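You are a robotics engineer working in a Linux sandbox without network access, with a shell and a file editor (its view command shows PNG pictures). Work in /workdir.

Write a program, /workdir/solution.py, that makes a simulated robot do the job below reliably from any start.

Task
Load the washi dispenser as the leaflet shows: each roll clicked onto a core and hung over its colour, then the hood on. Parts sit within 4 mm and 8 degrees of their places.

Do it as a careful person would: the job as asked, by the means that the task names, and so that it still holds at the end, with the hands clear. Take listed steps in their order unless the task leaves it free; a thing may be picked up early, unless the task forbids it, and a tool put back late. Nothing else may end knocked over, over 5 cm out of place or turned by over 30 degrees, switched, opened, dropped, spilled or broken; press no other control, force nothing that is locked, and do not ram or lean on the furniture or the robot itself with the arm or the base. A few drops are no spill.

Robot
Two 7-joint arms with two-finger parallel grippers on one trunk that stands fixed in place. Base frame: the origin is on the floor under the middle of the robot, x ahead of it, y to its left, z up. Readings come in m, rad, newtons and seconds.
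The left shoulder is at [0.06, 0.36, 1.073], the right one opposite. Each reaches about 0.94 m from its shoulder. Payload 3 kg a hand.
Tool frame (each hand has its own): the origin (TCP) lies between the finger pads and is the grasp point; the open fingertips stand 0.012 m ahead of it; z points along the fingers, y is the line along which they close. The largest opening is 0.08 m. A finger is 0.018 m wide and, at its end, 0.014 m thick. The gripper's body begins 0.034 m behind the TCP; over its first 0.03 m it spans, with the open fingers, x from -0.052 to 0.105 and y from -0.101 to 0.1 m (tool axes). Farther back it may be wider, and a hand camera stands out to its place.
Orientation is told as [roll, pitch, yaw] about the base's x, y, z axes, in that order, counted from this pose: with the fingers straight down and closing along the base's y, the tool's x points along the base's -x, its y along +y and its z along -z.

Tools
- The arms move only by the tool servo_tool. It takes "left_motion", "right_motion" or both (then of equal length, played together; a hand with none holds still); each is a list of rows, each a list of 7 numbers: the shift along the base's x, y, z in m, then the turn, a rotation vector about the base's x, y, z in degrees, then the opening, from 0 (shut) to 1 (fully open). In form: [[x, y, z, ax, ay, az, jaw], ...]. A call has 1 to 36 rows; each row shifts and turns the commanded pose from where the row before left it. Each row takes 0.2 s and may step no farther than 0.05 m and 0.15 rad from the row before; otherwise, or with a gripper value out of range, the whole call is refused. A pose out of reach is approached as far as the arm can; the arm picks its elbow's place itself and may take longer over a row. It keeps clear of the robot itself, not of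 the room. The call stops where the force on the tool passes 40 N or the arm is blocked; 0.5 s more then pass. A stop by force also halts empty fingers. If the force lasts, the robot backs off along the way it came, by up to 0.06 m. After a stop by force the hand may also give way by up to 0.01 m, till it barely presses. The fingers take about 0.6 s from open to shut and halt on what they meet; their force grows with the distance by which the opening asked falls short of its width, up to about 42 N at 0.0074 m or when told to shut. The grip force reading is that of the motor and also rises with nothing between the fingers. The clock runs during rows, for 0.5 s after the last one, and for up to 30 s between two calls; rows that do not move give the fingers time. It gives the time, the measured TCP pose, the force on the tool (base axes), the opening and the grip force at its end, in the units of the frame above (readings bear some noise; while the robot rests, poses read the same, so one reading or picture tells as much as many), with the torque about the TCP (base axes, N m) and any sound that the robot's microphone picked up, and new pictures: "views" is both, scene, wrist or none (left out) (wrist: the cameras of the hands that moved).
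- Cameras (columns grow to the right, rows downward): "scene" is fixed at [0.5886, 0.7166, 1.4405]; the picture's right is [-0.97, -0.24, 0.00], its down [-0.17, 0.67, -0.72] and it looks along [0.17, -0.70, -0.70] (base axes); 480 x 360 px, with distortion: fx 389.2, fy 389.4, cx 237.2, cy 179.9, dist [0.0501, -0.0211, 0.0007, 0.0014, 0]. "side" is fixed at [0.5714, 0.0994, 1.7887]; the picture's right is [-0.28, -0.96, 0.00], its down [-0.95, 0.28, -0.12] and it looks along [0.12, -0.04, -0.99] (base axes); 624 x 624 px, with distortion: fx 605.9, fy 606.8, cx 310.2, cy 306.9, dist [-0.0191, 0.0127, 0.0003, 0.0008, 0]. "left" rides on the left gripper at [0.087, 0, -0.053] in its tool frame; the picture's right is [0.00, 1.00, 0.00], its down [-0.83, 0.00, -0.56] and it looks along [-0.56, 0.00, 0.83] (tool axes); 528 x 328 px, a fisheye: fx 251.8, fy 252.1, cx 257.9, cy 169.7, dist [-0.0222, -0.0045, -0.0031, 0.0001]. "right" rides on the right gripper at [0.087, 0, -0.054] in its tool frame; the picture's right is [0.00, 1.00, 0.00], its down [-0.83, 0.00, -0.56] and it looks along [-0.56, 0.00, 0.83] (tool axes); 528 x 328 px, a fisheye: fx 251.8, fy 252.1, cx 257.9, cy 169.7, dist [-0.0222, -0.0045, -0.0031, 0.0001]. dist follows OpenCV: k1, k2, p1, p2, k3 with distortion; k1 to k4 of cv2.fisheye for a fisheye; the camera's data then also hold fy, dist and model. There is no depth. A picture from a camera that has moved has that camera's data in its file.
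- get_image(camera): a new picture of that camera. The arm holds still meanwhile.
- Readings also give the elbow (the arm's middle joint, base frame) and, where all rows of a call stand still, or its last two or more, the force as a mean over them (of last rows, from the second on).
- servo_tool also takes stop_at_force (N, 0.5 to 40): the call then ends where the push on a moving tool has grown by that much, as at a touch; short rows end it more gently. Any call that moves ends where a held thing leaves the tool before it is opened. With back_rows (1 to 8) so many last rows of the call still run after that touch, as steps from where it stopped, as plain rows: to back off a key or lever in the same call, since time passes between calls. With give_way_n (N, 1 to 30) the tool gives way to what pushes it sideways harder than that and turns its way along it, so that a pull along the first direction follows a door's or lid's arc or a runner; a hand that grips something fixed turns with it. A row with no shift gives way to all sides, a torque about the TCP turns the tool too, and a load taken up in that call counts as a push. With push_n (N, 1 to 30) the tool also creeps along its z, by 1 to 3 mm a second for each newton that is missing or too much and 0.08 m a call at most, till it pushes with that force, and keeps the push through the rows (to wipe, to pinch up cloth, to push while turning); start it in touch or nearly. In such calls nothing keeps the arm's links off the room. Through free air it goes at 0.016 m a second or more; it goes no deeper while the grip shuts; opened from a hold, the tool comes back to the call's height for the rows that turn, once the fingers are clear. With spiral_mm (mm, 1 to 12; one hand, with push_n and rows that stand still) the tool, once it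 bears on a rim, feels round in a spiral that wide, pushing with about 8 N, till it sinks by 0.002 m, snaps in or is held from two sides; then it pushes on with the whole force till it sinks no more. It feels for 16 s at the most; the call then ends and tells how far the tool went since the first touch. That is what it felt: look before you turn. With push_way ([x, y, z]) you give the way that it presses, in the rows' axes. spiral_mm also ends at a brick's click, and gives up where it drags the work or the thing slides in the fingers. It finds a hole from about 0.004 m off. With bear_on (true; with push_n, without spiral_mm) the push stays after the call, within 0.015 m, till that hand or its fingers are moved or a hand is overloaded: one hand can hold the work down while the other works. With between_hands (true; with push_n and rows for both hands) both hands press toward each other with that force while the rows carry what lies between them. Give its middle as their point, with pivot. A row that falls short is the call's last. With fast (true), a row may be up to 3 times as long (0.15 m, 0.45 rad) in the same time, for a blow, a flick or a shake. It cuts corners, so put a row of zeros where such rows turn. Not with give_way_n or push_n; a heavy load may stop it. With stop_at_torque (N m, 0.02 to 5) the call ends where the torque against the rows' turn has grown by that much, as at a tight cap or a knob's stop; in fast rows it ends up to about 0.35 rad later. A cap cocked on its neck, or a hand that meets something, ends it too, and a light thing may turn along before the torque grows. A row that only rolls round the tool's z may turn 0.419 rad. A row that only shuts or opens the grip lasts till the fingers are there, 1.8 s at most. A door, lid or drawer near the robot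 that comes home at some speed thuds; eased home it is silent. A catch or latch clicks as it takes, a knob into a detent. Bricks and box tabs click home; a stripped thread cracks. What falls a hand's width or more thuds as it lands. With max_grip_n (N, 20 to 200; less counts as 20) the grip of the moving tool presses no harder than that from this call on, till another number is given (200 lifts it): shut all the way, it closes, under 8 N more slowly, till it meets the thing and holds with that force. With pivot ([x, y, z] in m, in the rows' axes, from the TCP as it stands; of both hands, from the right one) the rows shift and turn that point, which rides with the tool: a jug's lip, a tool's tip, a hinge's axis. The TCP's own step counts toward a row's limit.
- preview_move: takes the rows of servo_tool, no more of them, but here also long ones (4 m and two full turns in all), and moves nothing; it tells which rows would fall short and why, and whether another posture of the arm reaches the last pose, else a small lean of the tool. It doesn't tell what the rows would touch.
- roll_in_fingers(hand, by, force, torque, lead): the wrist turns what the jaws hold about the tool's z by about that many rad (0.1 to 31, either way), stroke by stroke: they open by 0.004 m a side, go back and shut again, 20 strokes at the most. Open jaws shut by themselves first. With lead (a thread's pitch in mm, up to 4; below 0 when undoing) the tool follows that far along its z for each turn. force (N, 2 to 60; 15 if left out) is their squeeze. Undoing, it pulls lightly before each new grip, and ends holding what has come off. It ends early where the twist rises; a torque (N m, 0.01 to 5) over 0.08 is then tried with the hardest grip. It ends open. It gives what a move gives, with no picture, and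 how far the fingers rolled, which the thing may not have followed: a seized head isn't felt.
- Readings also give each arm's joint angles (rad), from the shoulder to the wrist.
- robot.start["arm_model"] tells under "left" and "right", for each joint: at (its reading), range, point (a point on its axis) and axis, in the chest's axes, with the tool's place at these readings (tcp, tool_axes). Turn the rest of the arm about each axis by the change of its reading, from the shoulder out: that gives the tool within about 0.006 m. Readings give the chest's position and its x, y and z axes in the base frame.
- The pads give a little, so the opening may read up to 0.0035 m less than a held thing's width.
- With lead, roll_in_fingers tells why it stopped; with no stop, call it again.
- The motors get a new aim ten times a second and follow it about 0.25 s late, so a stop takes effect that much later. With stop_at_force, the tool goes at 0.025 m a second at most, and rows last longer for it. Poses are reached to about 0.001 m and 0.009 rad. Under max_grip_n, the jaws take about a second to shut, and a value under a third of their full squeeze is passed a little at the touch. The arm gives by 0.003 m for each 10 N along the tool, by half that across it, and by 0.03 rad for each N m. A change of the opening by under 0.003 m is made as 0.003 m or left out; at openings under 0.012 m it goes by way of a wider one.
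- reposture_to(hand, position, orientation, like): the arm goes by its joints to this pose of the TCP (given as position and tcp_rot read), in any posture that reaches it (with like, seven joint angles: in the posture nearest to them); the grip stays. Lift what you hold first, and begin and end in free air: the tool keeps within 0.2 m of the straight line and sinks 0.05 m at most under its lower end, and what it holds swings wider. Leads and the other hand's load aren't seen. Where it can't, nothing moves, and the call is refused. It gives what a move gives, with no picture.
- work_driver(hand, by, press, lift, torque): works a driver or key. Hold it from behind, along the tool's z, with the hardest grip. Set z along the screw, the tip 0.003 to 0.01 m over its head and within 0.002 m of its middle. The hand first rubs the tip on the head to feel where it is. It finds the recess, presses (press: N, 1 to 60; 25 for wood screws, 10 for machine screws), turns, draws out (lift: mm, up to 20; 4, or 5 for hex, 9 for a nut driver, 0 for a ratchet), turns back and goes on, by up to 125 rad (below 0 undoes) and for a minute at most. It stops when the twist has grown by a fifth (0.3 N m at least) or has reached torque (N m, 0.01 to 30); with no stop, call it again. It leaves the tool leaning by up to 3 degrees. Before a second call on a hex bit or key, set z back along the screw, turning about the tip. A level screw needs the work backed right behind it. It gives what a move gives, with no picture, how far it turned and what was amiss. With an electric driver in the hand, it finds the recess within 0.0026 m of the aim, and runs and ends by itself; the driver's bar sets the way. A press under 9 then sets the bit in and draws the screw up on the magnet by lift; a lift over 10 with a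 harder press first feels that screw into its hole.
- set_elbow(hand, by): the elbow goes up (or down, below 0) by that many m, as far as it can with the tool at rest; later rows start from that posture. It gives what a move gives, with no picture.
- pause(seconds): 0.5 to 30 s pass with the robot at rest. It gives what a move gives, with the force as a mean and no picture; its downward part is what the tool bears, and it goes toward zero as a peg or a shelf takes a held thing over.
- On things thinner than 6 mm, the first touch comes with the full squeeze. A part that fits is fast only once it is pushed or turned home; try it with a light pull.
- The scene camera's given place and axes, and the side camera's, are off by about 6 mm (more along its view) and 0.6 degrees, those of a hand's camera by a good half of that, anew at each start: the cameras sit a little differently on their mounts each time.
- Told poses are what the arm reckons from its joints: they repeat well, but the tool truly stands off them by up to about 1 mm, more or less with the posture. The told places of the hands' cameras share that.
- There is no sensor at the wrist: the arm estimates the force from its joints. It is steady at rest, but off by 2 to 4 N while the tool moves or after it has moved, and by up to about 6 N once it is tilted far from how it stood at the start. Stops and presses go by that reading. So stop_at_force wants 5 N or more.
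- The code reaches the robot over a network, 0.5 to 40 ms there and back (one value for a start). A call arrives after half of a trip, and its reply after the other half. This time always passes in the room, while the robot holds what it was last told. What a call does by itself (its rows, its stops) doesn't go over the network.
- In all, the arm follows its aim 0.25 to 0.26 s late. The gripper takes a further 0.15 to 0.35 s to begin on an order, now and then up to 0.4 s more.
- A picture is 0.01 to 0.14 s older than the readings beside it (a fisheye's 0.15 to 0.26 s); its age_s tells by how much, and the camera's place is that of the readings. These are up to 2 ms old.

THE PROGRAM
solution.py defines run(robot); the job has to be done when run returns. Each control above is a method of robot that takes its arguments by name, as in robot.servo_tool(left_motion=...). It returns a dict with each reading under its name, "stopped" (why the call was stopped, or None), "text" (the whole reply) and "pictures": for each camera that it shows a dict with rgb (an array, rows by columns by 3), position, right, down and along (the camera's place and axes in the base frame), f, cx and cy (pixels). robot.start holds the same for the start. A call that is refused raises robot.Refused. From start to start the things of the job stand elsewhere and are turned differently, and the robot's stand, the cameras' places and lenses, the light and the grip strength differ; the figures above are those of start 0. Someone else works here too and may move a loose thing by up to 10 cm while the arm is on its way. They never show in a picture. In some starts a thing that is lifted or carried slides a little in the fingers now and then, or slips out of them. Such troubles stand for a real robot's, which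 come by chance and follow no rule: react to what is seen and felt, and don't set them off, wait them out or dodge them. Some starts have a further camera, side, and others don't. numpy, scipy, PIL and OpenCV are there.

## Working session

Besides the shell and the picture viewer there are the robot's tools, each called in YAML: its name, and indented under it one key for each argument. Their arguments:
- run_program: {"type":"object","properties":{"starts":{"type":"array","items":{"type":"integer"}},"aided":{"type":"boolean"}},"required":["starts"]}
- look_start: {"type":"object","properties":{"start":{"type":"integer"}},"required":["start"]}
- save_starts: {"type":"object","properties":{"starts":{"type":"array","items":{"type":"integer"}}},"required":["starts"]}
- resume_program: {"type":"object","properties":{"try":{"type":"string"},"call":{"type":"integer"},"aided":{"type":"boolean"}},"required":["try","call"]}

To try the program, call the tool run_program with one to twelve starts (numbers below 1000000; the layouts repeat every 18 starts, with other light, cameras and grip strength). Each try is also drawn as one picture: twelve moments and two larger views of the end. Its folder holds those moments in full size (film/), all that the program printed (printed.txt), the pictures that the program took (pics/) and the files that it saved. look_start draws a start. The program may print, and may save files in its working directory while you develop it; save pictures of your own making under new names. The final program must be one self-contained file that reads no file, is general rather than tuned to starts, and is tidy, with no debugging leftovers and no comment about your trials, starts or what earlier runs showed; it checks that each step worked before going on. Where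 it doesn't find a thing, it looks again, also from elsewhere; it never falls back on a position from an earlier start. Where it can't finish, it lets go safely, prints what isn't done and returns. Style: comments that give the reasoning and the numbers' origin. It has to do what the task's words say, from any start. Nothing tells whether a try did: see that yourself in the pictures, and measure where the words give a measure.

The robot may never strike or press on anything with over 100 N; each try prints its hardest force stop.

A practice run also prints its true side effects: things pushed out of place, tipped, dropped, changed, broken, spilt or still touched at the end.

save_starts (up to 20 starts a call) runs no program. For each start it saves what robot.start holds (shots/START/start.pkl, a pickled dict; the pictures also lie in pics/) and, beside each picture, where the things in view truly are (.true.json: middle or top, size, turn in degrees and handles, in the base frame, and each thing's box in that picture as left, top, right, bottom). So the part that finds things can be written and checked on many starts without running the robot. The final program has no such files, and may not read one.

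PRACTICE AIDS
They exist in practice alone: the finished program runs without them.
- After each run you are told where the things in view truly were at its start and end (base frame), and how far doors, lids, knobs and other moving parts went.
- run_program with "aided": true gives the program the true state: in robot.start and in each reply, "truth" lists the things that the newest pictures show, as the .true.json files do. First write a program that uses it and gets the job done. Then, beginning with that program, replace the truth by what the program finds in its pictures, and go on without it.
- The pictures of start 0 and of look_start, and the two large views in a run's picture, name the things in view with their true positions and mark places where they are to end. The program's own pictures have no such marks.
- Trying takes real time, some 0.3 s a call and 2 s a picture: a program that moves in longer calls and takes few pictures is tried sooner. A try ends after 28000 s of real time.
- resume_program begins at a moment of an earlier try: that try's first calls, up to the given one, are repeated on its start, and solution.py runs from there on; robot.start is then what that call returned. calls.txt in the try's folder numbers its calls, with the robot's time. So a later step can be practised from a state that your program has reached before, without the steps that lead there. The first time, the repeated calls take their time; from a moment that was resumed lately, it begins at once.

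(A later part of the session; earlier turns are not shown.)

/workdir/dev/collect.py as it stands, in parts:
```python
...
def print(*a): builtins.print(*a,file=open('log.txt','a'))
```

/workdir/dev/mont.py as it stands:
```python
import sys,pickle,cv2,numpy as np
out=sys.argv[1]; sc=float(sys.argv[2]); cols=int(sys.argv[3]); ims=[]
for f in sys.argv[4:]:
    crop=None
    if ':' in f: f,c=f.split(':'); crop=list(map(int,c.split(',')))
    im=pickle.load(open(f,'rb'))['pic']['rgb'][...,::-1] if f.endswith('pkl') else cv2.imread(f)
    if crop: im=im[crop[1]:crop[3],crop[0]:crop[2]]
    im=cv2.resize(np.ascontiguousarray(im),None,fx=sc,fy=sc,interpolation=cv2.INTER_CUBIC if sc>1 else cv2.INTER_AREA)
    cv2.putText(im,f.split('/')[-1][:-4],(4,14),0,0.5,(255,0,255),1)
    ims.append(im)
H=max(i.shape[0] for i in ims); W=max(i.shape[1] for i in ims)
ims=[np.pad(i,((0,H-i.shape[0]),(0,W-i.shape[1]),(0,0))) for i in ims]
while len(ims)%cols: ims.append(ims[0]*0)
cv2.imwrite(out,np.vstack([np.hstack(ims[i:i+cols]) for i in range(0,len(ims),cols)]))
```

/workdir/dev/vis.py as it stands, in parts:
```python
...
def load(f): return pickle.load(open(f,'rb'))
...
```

run_program:
  starts: [7008,7009,7010,7011,7012,7013,7014,7015,7016,7017,7018,7019]

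```text
start 7008: the program ran to its end; ended at 729 s after 384 calls; force stops 0; side effects: none; picture: runs/050_start7008/film.png
truly, at the start (base frame, m): tape core middle [0.59, 0.14, 0.79], turned 90.0 degrees; tape core middle [0.59, 0.218, 0.79], turned 90.0 degrees; tape core middle [0.59, 0.296, 0.79], turned 90.0 degrees; tape core middle [0.68, 0.14, 0.79], turned 90.0 degrees; tape core middle [0.68, 0.218, 0.79], turned 90.0 degrees; tape core middle [0.68, 0.296, 0.79], turned 90.0 degrees; dust hood middle [0.756, 0.265, 0.788], turned 89.0 degrees; red washi roll middle [0.523, -0.197, 0.756], turned 17.0 degrees; orange washi roll middle [0.729, -0.13, 0.756], turned -27.0 degrees; yellow washi roll middle [0.816, -0.429, 0.747], turned -89.0 degrees; green washi roll middle [0.68, -0.346, 0.756], turned 90.0 degrees; blue washi roll middle [0.772, -0.344, 0.756], turned 173.0 degrees; purple washi roll middle [0.791, -0.208, 0.756], turned 124.0 degrees; washi dispenser middle [0.64, -0.025, 0.772], turned -90.0 degrees; loading board middle [0.64, -0.025, 0.76], turned -90.0 degrees
truly, at the end (base frame, m): tape core middle [0.639, 0.052, 0.786], turned 0.0 degrees; tape core middle [0.639, 0.02, 0.786], turned 0.0 degrees; tape core middle [0.639, -0.042, 0.786], turned 0.0 degrees; tape core middle [0.639, -0.011, 0.786], turned 0.0 degrees; tape core middle [0.639, -0.073, 0.786], turned 1.0 degrees; tape core middle [0.639, -0.104, 0.786], turned 0.0 degrees; dust hood middle [0.639, -0.026, 0.795], turned 91.0 degrees; red washi roll middle [0.639, 0.052, 0.786], turned 0.0 degrees; orange washi roll middle [0.639, 0.02, 0.786], turned -180.0 degrees; yellow washi roll middle [0.639, -0.011, 0.786], turned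 -180.0 degrees; green washi roll middle [0.639, -0.042, 0.786], turned 0.0 degrees; blue washi roll middle [0.639, -0.073, 0.786], turned 1.0 degrees; purple washi roll middle [0.639, -0.104, 0.786], turned -180.0 degrees

start 7009: the program ran to its end; ended at 697 s after 362 calls; force stops 0; side effects: none; picture: runs/050_start7009/film.png
truly, at the start (base frame, m): tape core middle [0.64, 0.14, 0.79], turned 90.0 degrees; tape core middle [0.64, 0.218, 0.79], turned 90.0 degrees; tape core middle [0.64, 0.296, 0.79], turned 90.0 degrees; tape core middle [0.73, 0.14, 0.79], turned 90.0 degrees; tape core middle [0.73, 0.218, 0.79], turned 90.0 degrees; tape core middle [0.73, 0.296, 0.79], turned 90.0 degrees; dust hood middle [0.841, 0.103, 0.788], turned 104.0 degrees; red washi roll middle [0.876, -0.136, 0.747], turned 169.0 degrees; orange washi roll middle [0.814, -0.052, 0.756], turned 58.0 degrees; yellow washi roll middle [0.662, -0.279, 0.756], turned -48.0 degrees; green washi roll middle [0.73, -0.346, 0.756], turned 90.0 degrees; blue washi roll middle [0.56, -0.24, 0.756], turned -49.0 degrees; purple washi roll middle [0.601, 0.084, 0.756], turned -175.0 degrees; washi dispenser middle [0.69, -0.025, 0.772], turned -90.0 degrees; loading board middle [0.69, -0.025, 0.76], turned -90.0 degrees
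truly, at the end (base frame, m): tape core middle [0.688, 0.052, 0.786], turned 0.0 degrees; tape core middle [0.689, -0.009, 0.786], turned 0.0 degrees; tape core middle [0.69, -0.071, 0.786], turned 0.0 degrees; tape core middle [0.688, 0.021, 0.786], turned 1.0 degrees; tape core middle [0.689, -0.041, 0.786], turned 0.0 degrees; tape core middle [0.689, -0.102, 0.786], turned -180.0 degrees; dust hood middle [0.689, -0.025, 0.795], turned 90.0 degrees; red washi roll middle [0.688, 0.052, 0.786], turned -180.0 degrees; orange washi roll middle [0.688, 0.021, 0.786], turned 1.0 degrees; yellow washi roll middle [0.689, -0.009, 0.786], turned -180.0 degrees; green washi roll middle [0.689, -0.041, 0.786], turned -180.0 degrees; blue washi roll middle [0.69, -0.071, 0.786], turned -180.0 degrees; purple washi roll middle [0.689, -0.102, 0.786], turned -180.0 degrees

start 7010: the program ran to its end; ended at 652 s after 352 calls; force stops 0; side effects: none; picture: runs/050_start7010/film.png
truly, at the start (base frame, m): tape core middle [0.54, 0.14, 0.79], turned 90.0 degrees; tape core middle [0.54, 0.218, 0.79], turned 90.0 degrees; tape core middle [0.54, 0.296, 0.79], turned 90.0 degrees; tape core middle [0.63, 0.14, 0.79], turned 90.0 degrees; tape core middle [0.63, 0.218, 0.79], turned 90.0 degrees; tape core middle [0.63, 0.296, 0.79], turned 90.0 degrees; dust hood middle [0.742, -0.34, 0.785], turned 77.0 degrees; red washi roll middle [0.444, -0.36, 0.756], turned -149.0 degrees; orange washi roll middle [0.498, -0.027, 0.756], turned -34.0 degrees; yellow washi roll middle [0.757, -0.073, 0.753], turned 64.0 degrees; green washi roll middle [0.63, -0.346, 0.756], turned 90.0 degrees; blue washi roll middle [0.717, -0.187, 0.756],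 turned 11.0 degrees; purple washi roll middle [0.67, 0.062, 0.756], turned -178.0 degrees; washi dispenser middle [0.59, -0.025, 0.772], turned -90.0 degrees; loading board middle [0.59, -0.025, 0.76], turned -90.0 degrees
truly, at the end (base frame, m): tape core middle [0.589, 0.052, 0.786], turned 1.0 degrees; tape core middle [0.59, -0.01, 0.786], turned 1.0 degrees; tape core middle [0.591, -0.071, 0.786], turned 1.0 degrees; tape core middle [0.59, 0.022, 0.786], turned -179.0 degrees; tape core middle [0.59, -0.041, 0.786], turned -179.0 degrees; tape core middle [0.591, -0.103, 0.786], turned 1.0 degrees; dust hood middle [0.591, -0.025, 0.795], turned 91.0 degrees; red washi roll middle [0.589, 0.052, 0.786], turned -179.0 degrees; orange washi roll middle [0.59, 0.022, 0.786], turned 1.0 degrees; yellow washi roll middle [0.59, -0.01, 0.786], turned 1.0 degrees; green washi roll middle [0.59, -0.041, 0.786], turned -179.0 degrees; blue washi roll middle [0.591, -0.071, 0.786], turned 1.0 degrees; purple washi roll middle [0.591, -0.103, 0.786], turned 1.0 degrees

start 7011: the program ran to its end; ended at 629 s after 343 calls; force stops 0; side effects: none; picture: runs/050_start7011/film.png
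truly, at the start (base frame, m): tape core middle [0.59, 0.14, 0.79], turned 90.0 degrees; tape core middle [0.59, 0.218, 0.79], turned 90.0 degrees; tape core middle [0.59, 0.296, 0.79], turned 90.0 degrees; tape core middle [0.68, 0.14, 0.79], turned 90.0 degrees; tape core middle [0.68, 0.218, 0.79], turned 90.0 degrees; tape core middle [0.68, 0.296, 0.79], turned 90.0 degrees; dust hood middle [0.778, 0.17, 0.788], turned -96.0 degrees; red washi roll middle [0.523, -0.091, 0.756], turned -132.0 degrees; orange washi roll middle [0.781, -0.027, 0.756], turned -7.0 degrees; yellow washi roll middle [0.638, -0.275, 0.756], turned 24.0 degrees; green washi roll middle [0.68, -0.346, 0.756], turned 90.0 degrees; blue washi roll middle [0.492, -0.193, 0.756], turned -178.0 degrees; purple washi roll middle [0.762, -0.092, 0.756], turned 82.0 degrees; washi dispenser middle [0.64, -0.025, 0.772], turned -90.0 degrees; loading board middle [0.64, -0.025, 0.76], turned -90.0 degrees
truly, at the end (base frame, m): tape core middle [0.64, 0.053, 0.786], turned 0.0 degrees; tape core middle [0.639, 0.022, 0.786], turned 0.0 degrees; tape core middle [0.64, -0.04, 0.786], turned 0.0 degrees; tape core middle [0.64, -0.008, 0.786], turned 0.0 degrees; tape core middle [0.64, -0.103, 0.786], turned 0.0 degrees; tape core middle [0.64, -0.071, 0.786], turned 0.0 degrees; dust hood middle [0.64, -0.024, 0.795], turned -90.0 degrees; red washi roll middle [0.64, 0.053, 0.786], turned 180.0 degrees; orange washi roll middle [0.639, 0.022, 0.786], turned -180.0 degrees; yellow washi roll middle [0.64, -0.008, 0.786], turned 0.0 degrees; green washi roll middle [0.64, -0.04, 0.786], turned 0.0 degrees; blue washi roll middle [0.64, -0.071, 0.786], turned -180.0 degrees; purple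 washi roll middle [0.64, -0.103, 0.786], turned 0.0 degrees

start 7012: the program ran to its end; ended at 665 s after 343 calls; force stops 0; side effects: none; picture: runs/050_start7012/film.png
truly, at the start (base frame, m): tape core middle [0.59, 0.24, 0.79], turned 90.0 degrees; tape core middle [0.59, 0.318, 0.79], turned 90.0 degrees; tape core middle [0.59, 0.396, 0.79], turned 90.0 degrees; tape core middle [0.68, 0.24, 0.79], turned 90.0 degrees; tape core middle [0.68, 0.318, 0.79], turned 90.0 degrees; tape core middle [0.68, 0.396, 0.79], turned 90.0 degrees; dust hood middle [0.491, 0.003, 0.788], turned -75.0 degrees; red washi roll middle [0.792, 0.154, 0.756], turned 180.0 degrees; orange washi roll middle [0.741, -0.113, 0.756], turned -170.0 degrees; yellow washi roll middle [0.665, -0.165, 0.756], turned 139.0 degrees; green washi roll middle [0.68, -0.246, 0.756], turned 90.0 degrees; blue washi roll middle [0.554, -0.172, 0.756], turned 116.0 degrees; purple washi roll middle [0.827, -0.017, 0.747], turned 86.0 degrees; washi dispenser middle [0.64, 0.075, 0.772], turned -90.0 degrees; loading board middle [0.64, 0.075, 0.76], turned -90.0 degrees
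truly, at the end (base frame, m): tape core middle [0.639, 0.153, 0.786], turned 0.0 degrees; tape core middle [0.639, 0.09, 0.786], turned 0.0 degrees; tape core middle [0.639, -0.002, 0.786], turned 180.0 degrees; tape core middle [0.639, 0.121, 0.786], turned 0.0 degrees; tape core middle [0.638, 0.06, 0.786], turned 0.0 degrees; tape core middle [0.638, 0.028, 0.786], turned -180.0 degrees; dust hood middle [0.638, 0.074, 0.795], turned -90.0 degrees; red washi roll middle [0.639, 0.153, 0.786], turned 0.0 degrees; orange washi roll middle [0.639, 0.121, 0.786], turned 180.0 degrees; yellow washi roll middle [0.639, 0.09, 0.786], turned 0.0 degrees; green washi roll middle [0.638, 0.06, 0.786], turned -180.0 degrees; blue washi roll middle [0.638, 0.028, 0.786], turned -180.0 degrees; purple washi roll middle [0.639, -0.002, 0.786], turned 180.0 degrees

start 7013: the program ran to its end; ended at 659 s after 357 calls; force stops 1, the hardest at 40 N; side effects: none; picture: runs/050_start7013/film.png
truly, at the start (base frame, m): tape core middle [0.59, 0.24, 0.79], turned 90.0 degrees; tape core middle [0.59, 0.318, 0.79], turned 90.0 degrees; tape core middle [0.59, 0.396, 0.79], turned 90.0 degrees; tape core middle [0.68, 0.24, 0.79], turned 90.0 degrees; tape core middle [0.68, 0.318, 0.79], turned 90.0 degrees; tape core middle [0.68, 0.396, 0.79], turned 90.0 degrees; dust hood middle [0.775, 0.171, 0.788], turned 76.0 degrees; red washi roll middle [0.511, 0.095, 0.756], turned 119.0 degrees; orange washi roll middle [0.762, -0.092, 0.756], turned 99.0 degrees; yellow washi roll middle [0.542, -0.219, 0.756], turned 80.0 degrees; green washi roll middle [0.68, -0.246, 0.756], turned 90.0 degrees; blue washi roll middle [0.553, 0.022, 0.756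], turned 23.0 degrees; purple washi roll middle [0.497, -0.089, 0.756], turned 45.0 degrees; washi dispenser middle [0.64, 0.075, 0.772], turned -90.0 degrees; loading board middle [0.64, 0.075, 0.76], turned -90.0 degrees
truly, at the end (base frame, m): tape core middle [0.641, 0.152, 0.786], turned 0.0 degrees; tape core middle [0.641, 0.091, 0.786], turned 0.0 degrees; tape core middle [0.64, -0.003, 0.786], turned 180.0 degrees; tape core middle [0.641, 0.122, 0.786], turned 0.0 degrees; tape core middle [0.64, 0.059, 0.786], turned 0.0 degrees; tape core middle [0.64, 0.029, 0.786], turned 180.0 degrees; dust hood middle [0.64, 0.075, 0.795], turned 90.0 degrees; red washi roll middle [0.641, 0.152, 0.786], turned 0.0 degrees; orange washi roll middle [0.641, 0.122, 0.786], turned 180.0 degrees; yellow washi roll middle [0.641, 0.091, 0.786], turned 0.0 degrees; green washi roll middle [0.64, 0.059, 0.786], turned -180.0 degrees; blue washi roll middle [0.64, 0.029, 0.786], turned 0.0 degrees; purple washi roll middle [0.64, -0.003, 0.786], turned 180.0 degrees

start 7014: the program ran to its end; ended at 624 s after 333 calls; force stops 0; side effects: none; picture: runs/050_start7014/film.png
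truly, at the start (base frame, m): tape core middle [0.54, 0.19, 0.79], turned 90.0 degrees; tape core middle [0.54, 0.268, 0.79], turned 90.0 degrees; tape core middle [0.54, 0.346, 0.79], turned 90.0 degrees; tape core middle [0.63, 0.19, 0.79], turned 90.0 degrees; tape core middle [0.63, 0.268, 0.79], turned 90.0 degrees; tape core middle [0.63, 0.346, 0.79], turned 90.0 degrees; dust hood middle [0.7, 0.025, 0.788], turned -90.0 degrees; red washi roll middle [0.467, -0.034, 0.756], turned 53.0 degrees; orange washi roll middle [0.538, -0.431, 0.747], turned 141.0 degrees; yellow washi roll middle [0.717, -0.151, 0.756], turned -110.0 degrees; green washi roll middle [0.63, -0.296, 0.756], turned 90.0 degrees; blue washi roll middle [0.462, -0.159, 0.756], turned 152.0 degrees; purple washi roll middle [0.493, -0.245, 0.756], turned -100.0 degrees; washi dispenser middle [0.59, 0.025, 0.772], turned -90.0 degrees; loading board middle [0.59, 0.025, 0.76], turned -90.0 degrees; dispenser leaflet middle [0.949, 0.029, 0.873], turned -101.0 degrees
truly, at the end (base frame, m): tape core middle [0.589, 0.103, 0.786], turned 0.0 degrees; tape core middle [0.588, 0.071, 0.786], turned 0.0 degrees; tape core middle [0.588, -0.021, 0.786], turned 0.0 degrees; tape core middle [0.589, 0.04, 0.786], turned -180.0 degrees; tape core middle [0.588, 0.01, 0.786], turned 0.0 degrees; tape core middle [0.589, -0.053, 0.786], turned -180.0 degrees; dust hood middle [0.589, 0.025, 0.795], turned -90.0 degrees; red washi roll middle [0.589, 0.103, 0.786], turned 0.0 degrees; orange washi roll middle [0.588, 0.071, 0.786], turned 0.0 degrees; yellow washi roll middle [0.589, 0.04, 0.786], turned 0.0 degrees; green washi roll middle [0.588, 0.01, 0.786], turned -180.0 degrees;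 blue washi roll middle [0.588, -0.021, 0.786], turned 0.0 degrees; purple washi roll middle [0.589, -0.053, 0.786], turned 0.0 degrees

start 7015: the program ran to its end; ended at 696 s after 369 calls; force stops 0; side effects: none; picture: runs/050_start7015/film.png
truly, at the start (base frame, m): tape core middle [0.49, 0.14, 0.79], turned 90.0 degrees; tape core middle [0.49, 0.218, 0.79], turned 90.0 degrees; tape core middle [0.49, 0.296, 0.79], turned 90.0 degrees; tape core middle [0.58, 0.14, 0.79], turned 90.0 degrees; tape core middle [0.58, 0.218, 0.79], turned 90.0 degrees; tape core middle [0.58, 0.296, 0.79], turned 90.0 degrees; dust hood middle [0.734, -0.112, 0.784], turned 89.0 degrees; red washi roll middle [0.505, -0.299, 0.756], turned 141.0 degrees; orange washi roll middle [0.453, 0.058, 0.756], turned 56.0 degrees; yellow washi roll middle [0.399, -0.195, 0.756], turned -151.0 degrees; green washi roll middle [0.58, -0.346, 0.756], turned 90.0 degrees; blue washi roll middle [0.401, -0.379, 0.756], turned 123.0 degrees; purple washi roll middle [0.616, -0.444, 0.747], turned -38.0 degrees; washi dispenser middle [0.54, -0.025, 0.772], turned -90.0 degrees; loading board middle [0.54, -0.025, 0.76], turned -90.0 degrees
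truly, at the end (base frame, m): tape core middle [0.54, 0.022, 0.786], turned 0.0 degrees; tape core middle [0.54, -0.009, 0.786], turned 0.0 degrees; tape core middle [0.54, -0.071, 0.786], turned 0.0 degrees; tape core middle [0.54, 0.053, 0.786], turned 180.0 degrees; tape core middle [0.54, -0.04, 0.786], turned -180.0 degrees; tape core middle [0.54, -0.102, 0.786], turned 0.0 degrees; dust hood middle [0.54, -0.025, 0.795], turned 90.0 degrees; red washi roll middle [0.54, 0.053, 0.786], turned 0.0 degrees; orange washi roll middle [0.54, 0.022, 0.786], turned 0.0 degrees; yellow washi roll middle [0.54, -0.009, 0.786], turned -180.0 degrees; green washi roll middle [0.54, -0.04, 0.786], turned -180.0 degrees; blue washi roll middle [0.54, -0.071, 0.786], turned 0.0 degrees; purple washi roll middle [0.54, -0.102, 0.786], turned 180.0 degrees

start 7016: the program ran to its end; ended at 865 s after 411 calls; force stops 0; side effects: none; picture: runs/050_start7016/film.png
truly, at the start (base frame, m): tape core middle [0.69, 0.19, 0.79], turned 90.0 degrees; tape core middle [0.69, 0.268, 0.79], turned 90.0 degrees; tape core middle [0.69, 0.346, 0.79], turned 90.0 degrees; tape core middle [0.78, 0.19, 0.79], turned 90.0 degrees; tape core middle [0.78, 0.268, 0.79], turned 90.0 degrees; tape core middle [0.78, 0.346, 0.79], turned 90.0 degrees; dust hood middle [0.6, 0.019, 0.788], turned 99.0 degrees; red washi roll middle [0.811, -0.125, 0.756], turned 177.0 degrees; orange washi roll middle [0.72, -0.234, 0.756], turned -90.0 degrees; yellow washi roll middle [0.87, -0.257, 0.756], turned -128.0 degrees; green washi roll middle [0.78, -0.296, 0.756], turned 90.0 degrees; blue washi roll middle [0.627, -0.395, 0.747], turned -36.0 degrees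; purple washi roll middle [0.649, -0.308, 0.756], turned 67.0 degrees; washi dispenser middle [0.74, 0.025, 0.772], turned -90.0 degrees; loading board middle [0.74, 0.025, 0.76], turned -90.0 degrees
truly, at the end (base frame, m): tape core middle [0.74, 0.103, 0.786], turned 0.0 degrees; tape core middle [0.741, 0.041, 0.786], turned 0.0 degrees; tape core middle [0.741, -0.052, 0.786], turned 180.0 degrees; tape core middle [0.74, 0.071, 0.786], turned 0.0 degrees; tape core middle [0.741, 0.009, 0.786], turned 0.0 degrees; tape core middle [0.741, -0.021, 0.786], turned -180.0 degrees; dust hood middle [0.74, 0.025, 0.795], turned 90.0 degrees; red washi roll middle [0.74, 0.103, 0.786], turned -180.0 degrees; orange washi roll middle [0.74, 0.071, 0.786], turned -180.0 degrees; yellow washi roll middle [0.741, 0.041, 0.786], turned -180.0 degrees; green washi roll middle [0.741, 0.009, 0.786], turned -180.0 degrees; blue washi roll middle [0.741, -0.021, 0.786], turned 0.0 degrees; purple washi roll middle [0.741, -0.052, 0.786], turned 180.0 degrees

start 7017: the program ran to its end; ended at 1638 s after 766 calls; force stops 0; side effects: none; picture: runs/050_start7017/film.png
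truly, at the start (base frame, m): tape core middle [0.59, 0.24, 0.79], turned 90.0 degrees; tape core middle [0.59, 0.318, 0.79], turned 90.0 degrees; tape core middle [0.59, 0.396, 0.79], turned 90.0 degrees; tape core middle [0.68, 0.24, 0.79], turned 90.0 degrees; tape core middle [0.68, 0.318, 0.79], turned 90.0 degrees; tape core middle [0.68, 0.396, 0.79], turned 90.0 degrees; dust hood middle [0.537, 0.088, 0.788], turned 99.0 degrees; red washi roll middle [0.788, -0.089, 0.756], turned 92.0 degrees; orange washi roll middle [0.841, -0.191, 0.747], turned 99.0 degrees; yellow washi roll middle [0.531, -0.251, 0.756], turned 46.0 degrees; green washi roll middle [0.68, -0.246, 0.756], turned 90.0 degrees; blue washi roll middle [0.67, -0.158, 0.756], turned -50.0 degrees; purple washi roll middle [0.611, -0.082, 0.756], turned -118.0 degrees; washi dispenser middle [0.64, 0.075, 0.772], turned -90.0 degrees; loading board middle [0.64, 0.075, 0.76], turned -90.0 degrees
truly, at the end (base frame, m): tape core middle [0.641, 0.121, 0.786], turned -180.0 degrees; tape core middle [0.641, 0.091, 0.786], turned 0.0 degrees; tape core middle [0.642, -0.003, 0.786], turned 0.0 degrees; tape core middle [0.641, 0.154, 0.786], turned 0.0 degrees; tape core middle [0.642, 0.06, 0.786], turned 0.0 degrees; tape core middle [0.641, 0.029, 0.786], turned 0.0 degrees; dust hood middle [0.537, 0.088, 0.788], turned 99.0 degrees; red washi roll middle [0.641, 0.154, 0.786], turned 180.0 degrees; orange washi roll middle [0.641, 0.121, 0.786], turned -180.0 degrees; yellow washi roll middle [0.641, 0.091, 0.786], turned 0.0 degrees; green washi roll middle [0.642, 0.06, 0.786], turned 0.0 degrees; blue washi roll middle [0.641, 0.029, 0.786], turned 0.0 degrees; purple washi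 roll middle [0.642, -0.003, 0.786], turned -180.0 degrees
Not finished: too many steps went wrong. Not in place: orange roll, hood.

start 7018: the program ran to its end; ended at 652 s after 343 calls; force stops 0; side effects: none; picture: runs/050_start7018/film.png
truly, at the start (base frame, m): tape core middle [0.59, 0.24, 0.79], turned 90.0 degrees; tape core middle [0.59, 0.318, 0.79], turned 90.0 degrees; tape core middle [0.59, 0.396, 0.79], turned 90.0 degrees; tape core middle [0.68, 0.24, 0.79], turned 90.0 degrees; tape core middle [0.68, 0.318, 0.79], turned 90.0 degrees; tape core middle [0.68, 0.396, 0.79], turned 90.0 degrees; dust hood middle [0.81, 0.16, 0.787], turned -112.0 degrees; red washi roll middle [0.803, -0.003, 0.754], turned 77.0 degrees; orange washi roll middle [0.549, 0.209, 0.756], turned -84.0 degrees; yellow washi roll middle [0.537, 0.061, 0.756], turned 174.0 degrees; green washi roll middle [0.68, -0.246, 0.756], turned 90.0 degrees; blue washi roll middle [0.509, -0.145, 0.756], turned 134.0 degrees; purple washi roll middle [0.496, -0.029, 0.756], turned 82.0 degrees; washi dispenser middle [0.64, 0.075, 0.772], turned -90.0 degrees; loading board middle [0.64, 0.075, 0.76], turned -90.0 degrees
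truly, at the end (base frame, m): tape core middle [0.639, 0.153, 0.786], turned 0.0 degrees; tape core middle [0.639, 0.091, 0.786], turned 0.0 degrees; tape core middle [0.639, -0.003, 0.786], turned 180.0 degrees; tape core middle [0.64, 0.122, 0.786], turned 0.0 degrees; tape core middle [0.639, 0.059, 0.786], turned 0.0 degrees; tape core middle [0.639, 0.028, 0.786], turned 180.0 degrees; dust hood middle [0.64, 0.075, 0.795], turned -90.0 degrees; red washi roll middle [0.639, 0.153, 0.786], turned 0.0 degrees; orange washi roll middle [0.64, 0.122, 0.786], turned -180.0 degrees; yellow washi roll middle [0.639, 0.091, 0.786], turned 0.0 degrees; green washi roll middle [0.639, 0.059, 0.786], turned 180.0 degrees; blue washi roll middle [0.639, 0.028, 0.786], turned 180.0 degrees; purple washi roll middle [0.639, -0.003, 0.786], turned 180.0 degrees

start 7019: the program ran to its end; ended at 885 s after 458 calls; force stops 0; side effects: none; picture: runs/050_start7019/film.png
truly, at the start (base frame, m): tape core middle [0.64, 0.24, 0.79], turned 90.0 degrees; tape core middle [0.64, 0.318, 0.79], turned 90.0 degrees; tape core middle [0.64, 0.396, 0.79], turned 90.0 degrees; tape core middle [0.73, 0.24, 0.79], turned 90.0 degrees; tape core middle [0.73, 0.318, 0.79], turned 90.0 degrees; tape core middle [0.73, 0.396, 0.79], turned 90.0 degrees; dust hood middle [0.836, 0.072, 0.788], turned -111.0 degrees; red washi roll middle [0.596, 0.05, 0.756], turned -34.0 degrees; orange washi roll middle [0.571, 0.191, 0.756], turned 10.0 degrees; yellow washi roll middle [0.705, -0.351, 0.747], turned -23.0 degrees; green washi roll middle [0.73, -0.246, 0.756], turned 90.0 degrees; blue washi roll middle [0.837, -0.313, 0.747], turned -152.0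 degrees; purple washi roll middle [0.804, -0.091, 0.756], turned -65.0 degrees; washi dispenser middle [0.69, 0.075, 0.772], turned -90.0 degrees; loading board middle [0.69, 0.075, 0.76], turned -90.0 degrees
truly, at the end (base frame, m): tape core middle [0.689, 0.153, 0.786], turned 0.0 degrees; tape core middle [0.69, 0.091, 0.786], turned 0.0 degrees; tape core middle [0.69, -0.002, 0.786], turned -179.0 degrees; tape core middle [0.689, 0.122, 0.786], turned 0.0 degrees; tape core middle [0.689, 0.06, 0.786], turned 0.0 degrees; tape core middle [0.69, 0.029, 0.786], turned 0.0 degrees; dust hood middle [0.69, 0.076, 0.795], turned -89.0 degrees; red washi roll middle [0.689, 0.153, 0.786], turned -180.0 degrees; orange washi roll middle [0.689, 0.122, 0.786], turned 0.0 degrees; yellow washi roll middle [0.69, 0.091, 0.786], turned -180.0 degrees; green washi roll middle [0.689, 0.06, 0.786], turned 0.0 degrees; blue washi roll middle [0.69, 0.029, 0.786], turned -180.0 degrees; purple washi roll middle [0.69, -0.002, 0.786], turned 1.0 degrees
```

```bash
cd /workdir; P=runs/050_start7017/pics; ls $P | grep png | tr '\n' ' '; echo; sed -n 335,400p runs/050_start7017/calls.txt | tr '\n' ';'; python - <<'EOF'
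import json,glob
for f in sorted(glob.glob('runs/050_start7017/pics/*.json'))[64:100]:
    d=json.load(open(f)); print(f[-14:],d['position'],d['along'])
EOF
L=$(ls $P/*.png | tail -12); python dev/mont.py v/m.png 0.9 3 $L
```

```text
000_left.png 000_right.png 000_scene.png 000_side.png 003_left.png 004_right.png 010_left.png 012_left.png 015_left.png 017_left.png 020_left.png 022_left.png 030_right.png 032_right.png 035_right.png 037_right.png 040_right.png 042_right.png 045_right.png 051_right.png 068_left.png 074_left.png 082_left.png 093_left.png 095_left.png 098_left.png 103_right.png 109_right.png 115_right.png 118_right.png 120_right.png 126_right.png 128_right.png 130_right.png 133_right.png 135_right.png 137_right.png 140_right.png 142_right.png 145_right.png 147_right.png 150_right.png 152_right.png 157_right.png 165_right.png 167_right.png 170_right.png 172_right.png 174_right.png 176_right.png 182_right.png 196_left.png 202_left.png 209_left.png 215_left.png 221_left.png 224_left.png 226_left.png 238_left.png 240_left.png 242_left.png 244_left.png 250_left.png 263_right.png 269_right.png 279_right.png 284_right.png 290_right.png 293_right.png 299_left.png 305_left.png 317_left.png 323_left.png 330_left.png 339_left.png 342_left.png 346_left.png 350_right.png 356_right.png 365_right.png 370_right.png 377_right.png 383_left.png 385_left.png 390_left.png 402_left.png 407_left.png 414_left.png 417_left.png 422_left.png 428_left.png 430_left.png 436_left.png 446_left.png 451_left.png 458_left.png 468_left.png 470_left.png 472_left.png 476_left.png 482_left.png 489_left.png 491_left.png 493_left.png 495_left.png 497_left.png 499_left.png 501_left.png 503_left.png 505_left.png 508_left.png 510_left.png 512_left.png 514_left.png 516_left.png 518_left.png 520_left.png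 522_left.png 524_left.png 526_left.png 529_left.png 531_left.png 533_left.png 535_left.png 537_left.png 539_left.png 541_left.png 543_left.png 545_left.png 547_left.png 550_left.png 552_left.png 554_left.png 556_left.png 558_left.png 560_left.png 562_left.png 564_left.png 566_left.png 568_left.png 570_left.png 573_left.png 575_left.png 577_left.png 579_left.png 581_left.png 583_left.png 585_left.png 587_left.png 589_left.png 591_left.png 593_left.png 595_left.png 598_left.png 600_left.png 602_left.png 604_left.png 606_left.png 608_left.png 610_left.png 612_left.png 614_left.png 616_left.png 619_left.png 621_left.png 623_left.png 625_left.png 627_left.png 629_left.png 631_left.png 633_left.png 635_left.png 637_left.png 639_left.png 641_left.png 643_left.png 645_left.png 648_left.png 650_left.png 652_left.png 654_left.png 656_left.png 658_left.png 660_left.png 662_left.png 664_left.png 666_left.png 668_left.png 670_left.png 672_left.png 674_left.png 677_left.png 679_left.png 681_left.png 683_left.png 685_left.png 687_left.png 689_left.png 691_left.png 693_left.png 695_left.png 697_left.png 699_left.png 701_left.png 703_left.png 706_left.png 708_left.png 710_left.png 712_left.png 714_left.png 716_left.png 718_left.png 720_left.png 722_left.png 724_left.png 726_left.png 728_left.png 730_left.png 732_left.png 734_left.png 737_left.png 741_left.png 743_left.png 745_left.png 747_left.png 749_left.png 751_left.png 753_left.png 755_left.png 757_left.png 759_left.png 761_left.png 763_left.png 765_left.png 768_left.png 770_left.png 772_left.png 774_left.png 776_left.png 778_left.png 780_left.png 782_left.png 784_left.png 786_left.png 788_left.png 790_left.png 792_left.png 794_left.png 796_left.png 798_left.png 800_left.png 803_left.png 805_left.png 807_left.png 809_left.png 811_left.png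 813_left.png 815_left.png 817_left.png 819_left.png 821_left.png 823_left.png 825_left.png 
335 641.5 s reposture_to;336 642.6 s servo_tool;337 646.3 s reposture_to;338 648.0 s servo_tool;339 648.0 s get_image;340 651.3 s servo_tool;341 651.3 s get_image;342 652.7 s servo_tool;343 654.2 s servo_tool;344 655.9 s servo_tool;345 663.6 s servo_tool;346 663.6 s get_image;347 665.0 s servo_tool;348 666.8 s servo_tool;349 668.2 s servo_tool;350 669.0 s servo_tool;351 670.4 s servo_tool;352 671.5 s servo_tool;353 672.9 s servo_tool;354 675.9 s servo_tool;355 679.3 s reposture_to;356 681.0 s servo_tool;357 681.0 s get_image;358 682.4 s servo_tool;359 683.9 s servo_tool;360 685.5 s servo_tool;361 693.1 s servo_tool;362 693.1 s get_image;363 694.6 s servo_tool;364 695.9 s servo_tool;365 697.3 s servo_tool;366 698.5 s servo_tool;367 699.8 s servo_tool;368 703.0 s servo_tool;369 703.0 s get_image;370 704.7 s servo_tool;371 704.8 s get_image;372 706.0 s servo_tool;373 707.5 s servo_tool;374 709.2 s servo_tool;375 715.5 s servo_tool;376 715.5 s get_image;377 716.9 s servo_tool;378 719.2 s servo_tool;379 720.7 s servo_tool;380 721.8 s servo_tool;381 723.1 s servo_tool;382 723.2 s get_image;383 726.1 s servo_tool;384 726.1 s get_image;385 727.6 s servo_tool;386 729.1 s servo_tool;387 730.7 s servo_tool;388 738.4 s servo_tool;389 739.5 s servo_tool;390 739.5 s get_image;391 741.0 s servo_tool;392 742.7 s servo_tool;393 744.0 s servo_tool;394 744.7 s servo_tool;395 746.0 s servo_tool;396 747.2 s servo_tool;397 748.5 s servo_tool;398 754.4 s servo_tool;399 754.4 s get_image;400 755.6 s servo_tool;269_right.json [0.7383, -0.0052, 0.9204] [0.0036, 0.1867, -0.9824]
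279_right.json [0.7381, -0.1133, 0.8833] [0.0065, 0.5618, -0.8273]
284_right.json [0.6494, 0.0023, 0.8893] [-0.1446, 0.5681, -0.8102]
290_right.json [0.6501, 0.0024, 0.8969] [-0.1444, 0.568, -0.8103]
293_right.json [0.6049, -0.2601, 0.8857] [0.4177, 0.0731, -0.9056]
/299_left.json [0.5993, -0.1767, 0.8337] [0.6563, -0.5439, -0.523]
/305_left.json [0.5814, 0.284, 0.8608] [0.7966, 0.2907, -0.5301]
/317_left.json [0.6465, 0.4137, 0.8211] [0.3265, -0.9265, -0.1866]
/323_left.json [0.5188, -0.0624, 0.9199] [0.0001, 0.1855, -0.9827]
/330_left.json [0.5188, 0.0018, 0.8831] [-0.0006, -0.5599, -0.8285]
/339_left.json [0.4345, -0.0813, 0.9876] [0.3282, 0.0042, -0.9446]
/342_left.json [0.4314, 0.0031, 0.9498] [0.4575, -0.3225, -0.8287]
/346_left.json [0.4291, -0.1235, 0.9494] [0.4618, 0.3191, -0.8276]
350_right.json [0.4337, -0.1164, 0.8419] [0.6924, 0.4209, -0.586]
356_right.json [0.7385, 0.0009, 0.9219] [-0.0007, 0.3074, -0.9515]
365_right.json [0.7378, -0.0926, 0.8828] [0.007, 0.5647, -0.8252]
370_right.json [0.6511, -0.0274, 0.8903] [-0.1449, 0.5617, -0.8145]
377_right.json [0.652, -0.0267, 0.8978] [-0.1441, 0.5579, -0.8173]
/383_left.json [0.5841, -0.125, 0.865] [0.5915, -0.2298, -0.7728]
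/385_left.json [0.6057, -0.0807, 0.8533] [0.4728, -0.5577, -0.6823]
/390_left.json [0.5839, 0.4149, 0.8809] [0.7104, -0.1257, -0.6925]
/402_left.json [0.6956, 0.4978, 0.8245] [-0.1728, -0.9671, -0.1867]
/407_left.json [0.5184, -0.0627, 0.9198] [0.0018, 0.1857, -0.9826]
/414_left.json [0.5181, 0.0028, 0.8831] [-0.0013, -0.5606, -0.8281]
/417_left.json [0.5231, 0.0026, 0.8822] [-0.0068, -0.5603, -0.8283]
/422_left.json [0.652, 0.1168, 0.89] [-0.1468, -0.5641, -0.8126]
/428_left.json [0.6526, 0.115, 0.8984] [-0.1533, -0.5416, -0.8265]
/430_left.json [0.6377, -0.0133, 0.8901] [-0.1559, -0.3527, -0.9227]
/436_left.json [0.5434, 0.4529, 0.9169] [0.2421, -0.2864, -0.9271]
/446_left.json [0.6394, 0.4859, 0.8236] [-0.4866, -0.8529, -0.1896]
/451_left.json [0.5584, -0.0624, 0.9197] [0.0021, 0.1857, -0.9826]
/458_left.json [0.5581, 0.0027, 0.8831] [0.0031, -0.5608, -0.8279]
/468_left.json [0.474, -0.0816, 0.9873] [0.3263, -0.0006, -0.9452]
/470_left.json [0.4774, -0.0555, 0.9501] [0.4564, -0.3225, -0.8292]
/472_left.json [0.4757, -0.1819, 0.9496] [0.4604, 0.3251, -0.8261]
/476_left.json [0.5745, -0.1265, 0.925] [0.2486, 0.124, -0.9607]
```

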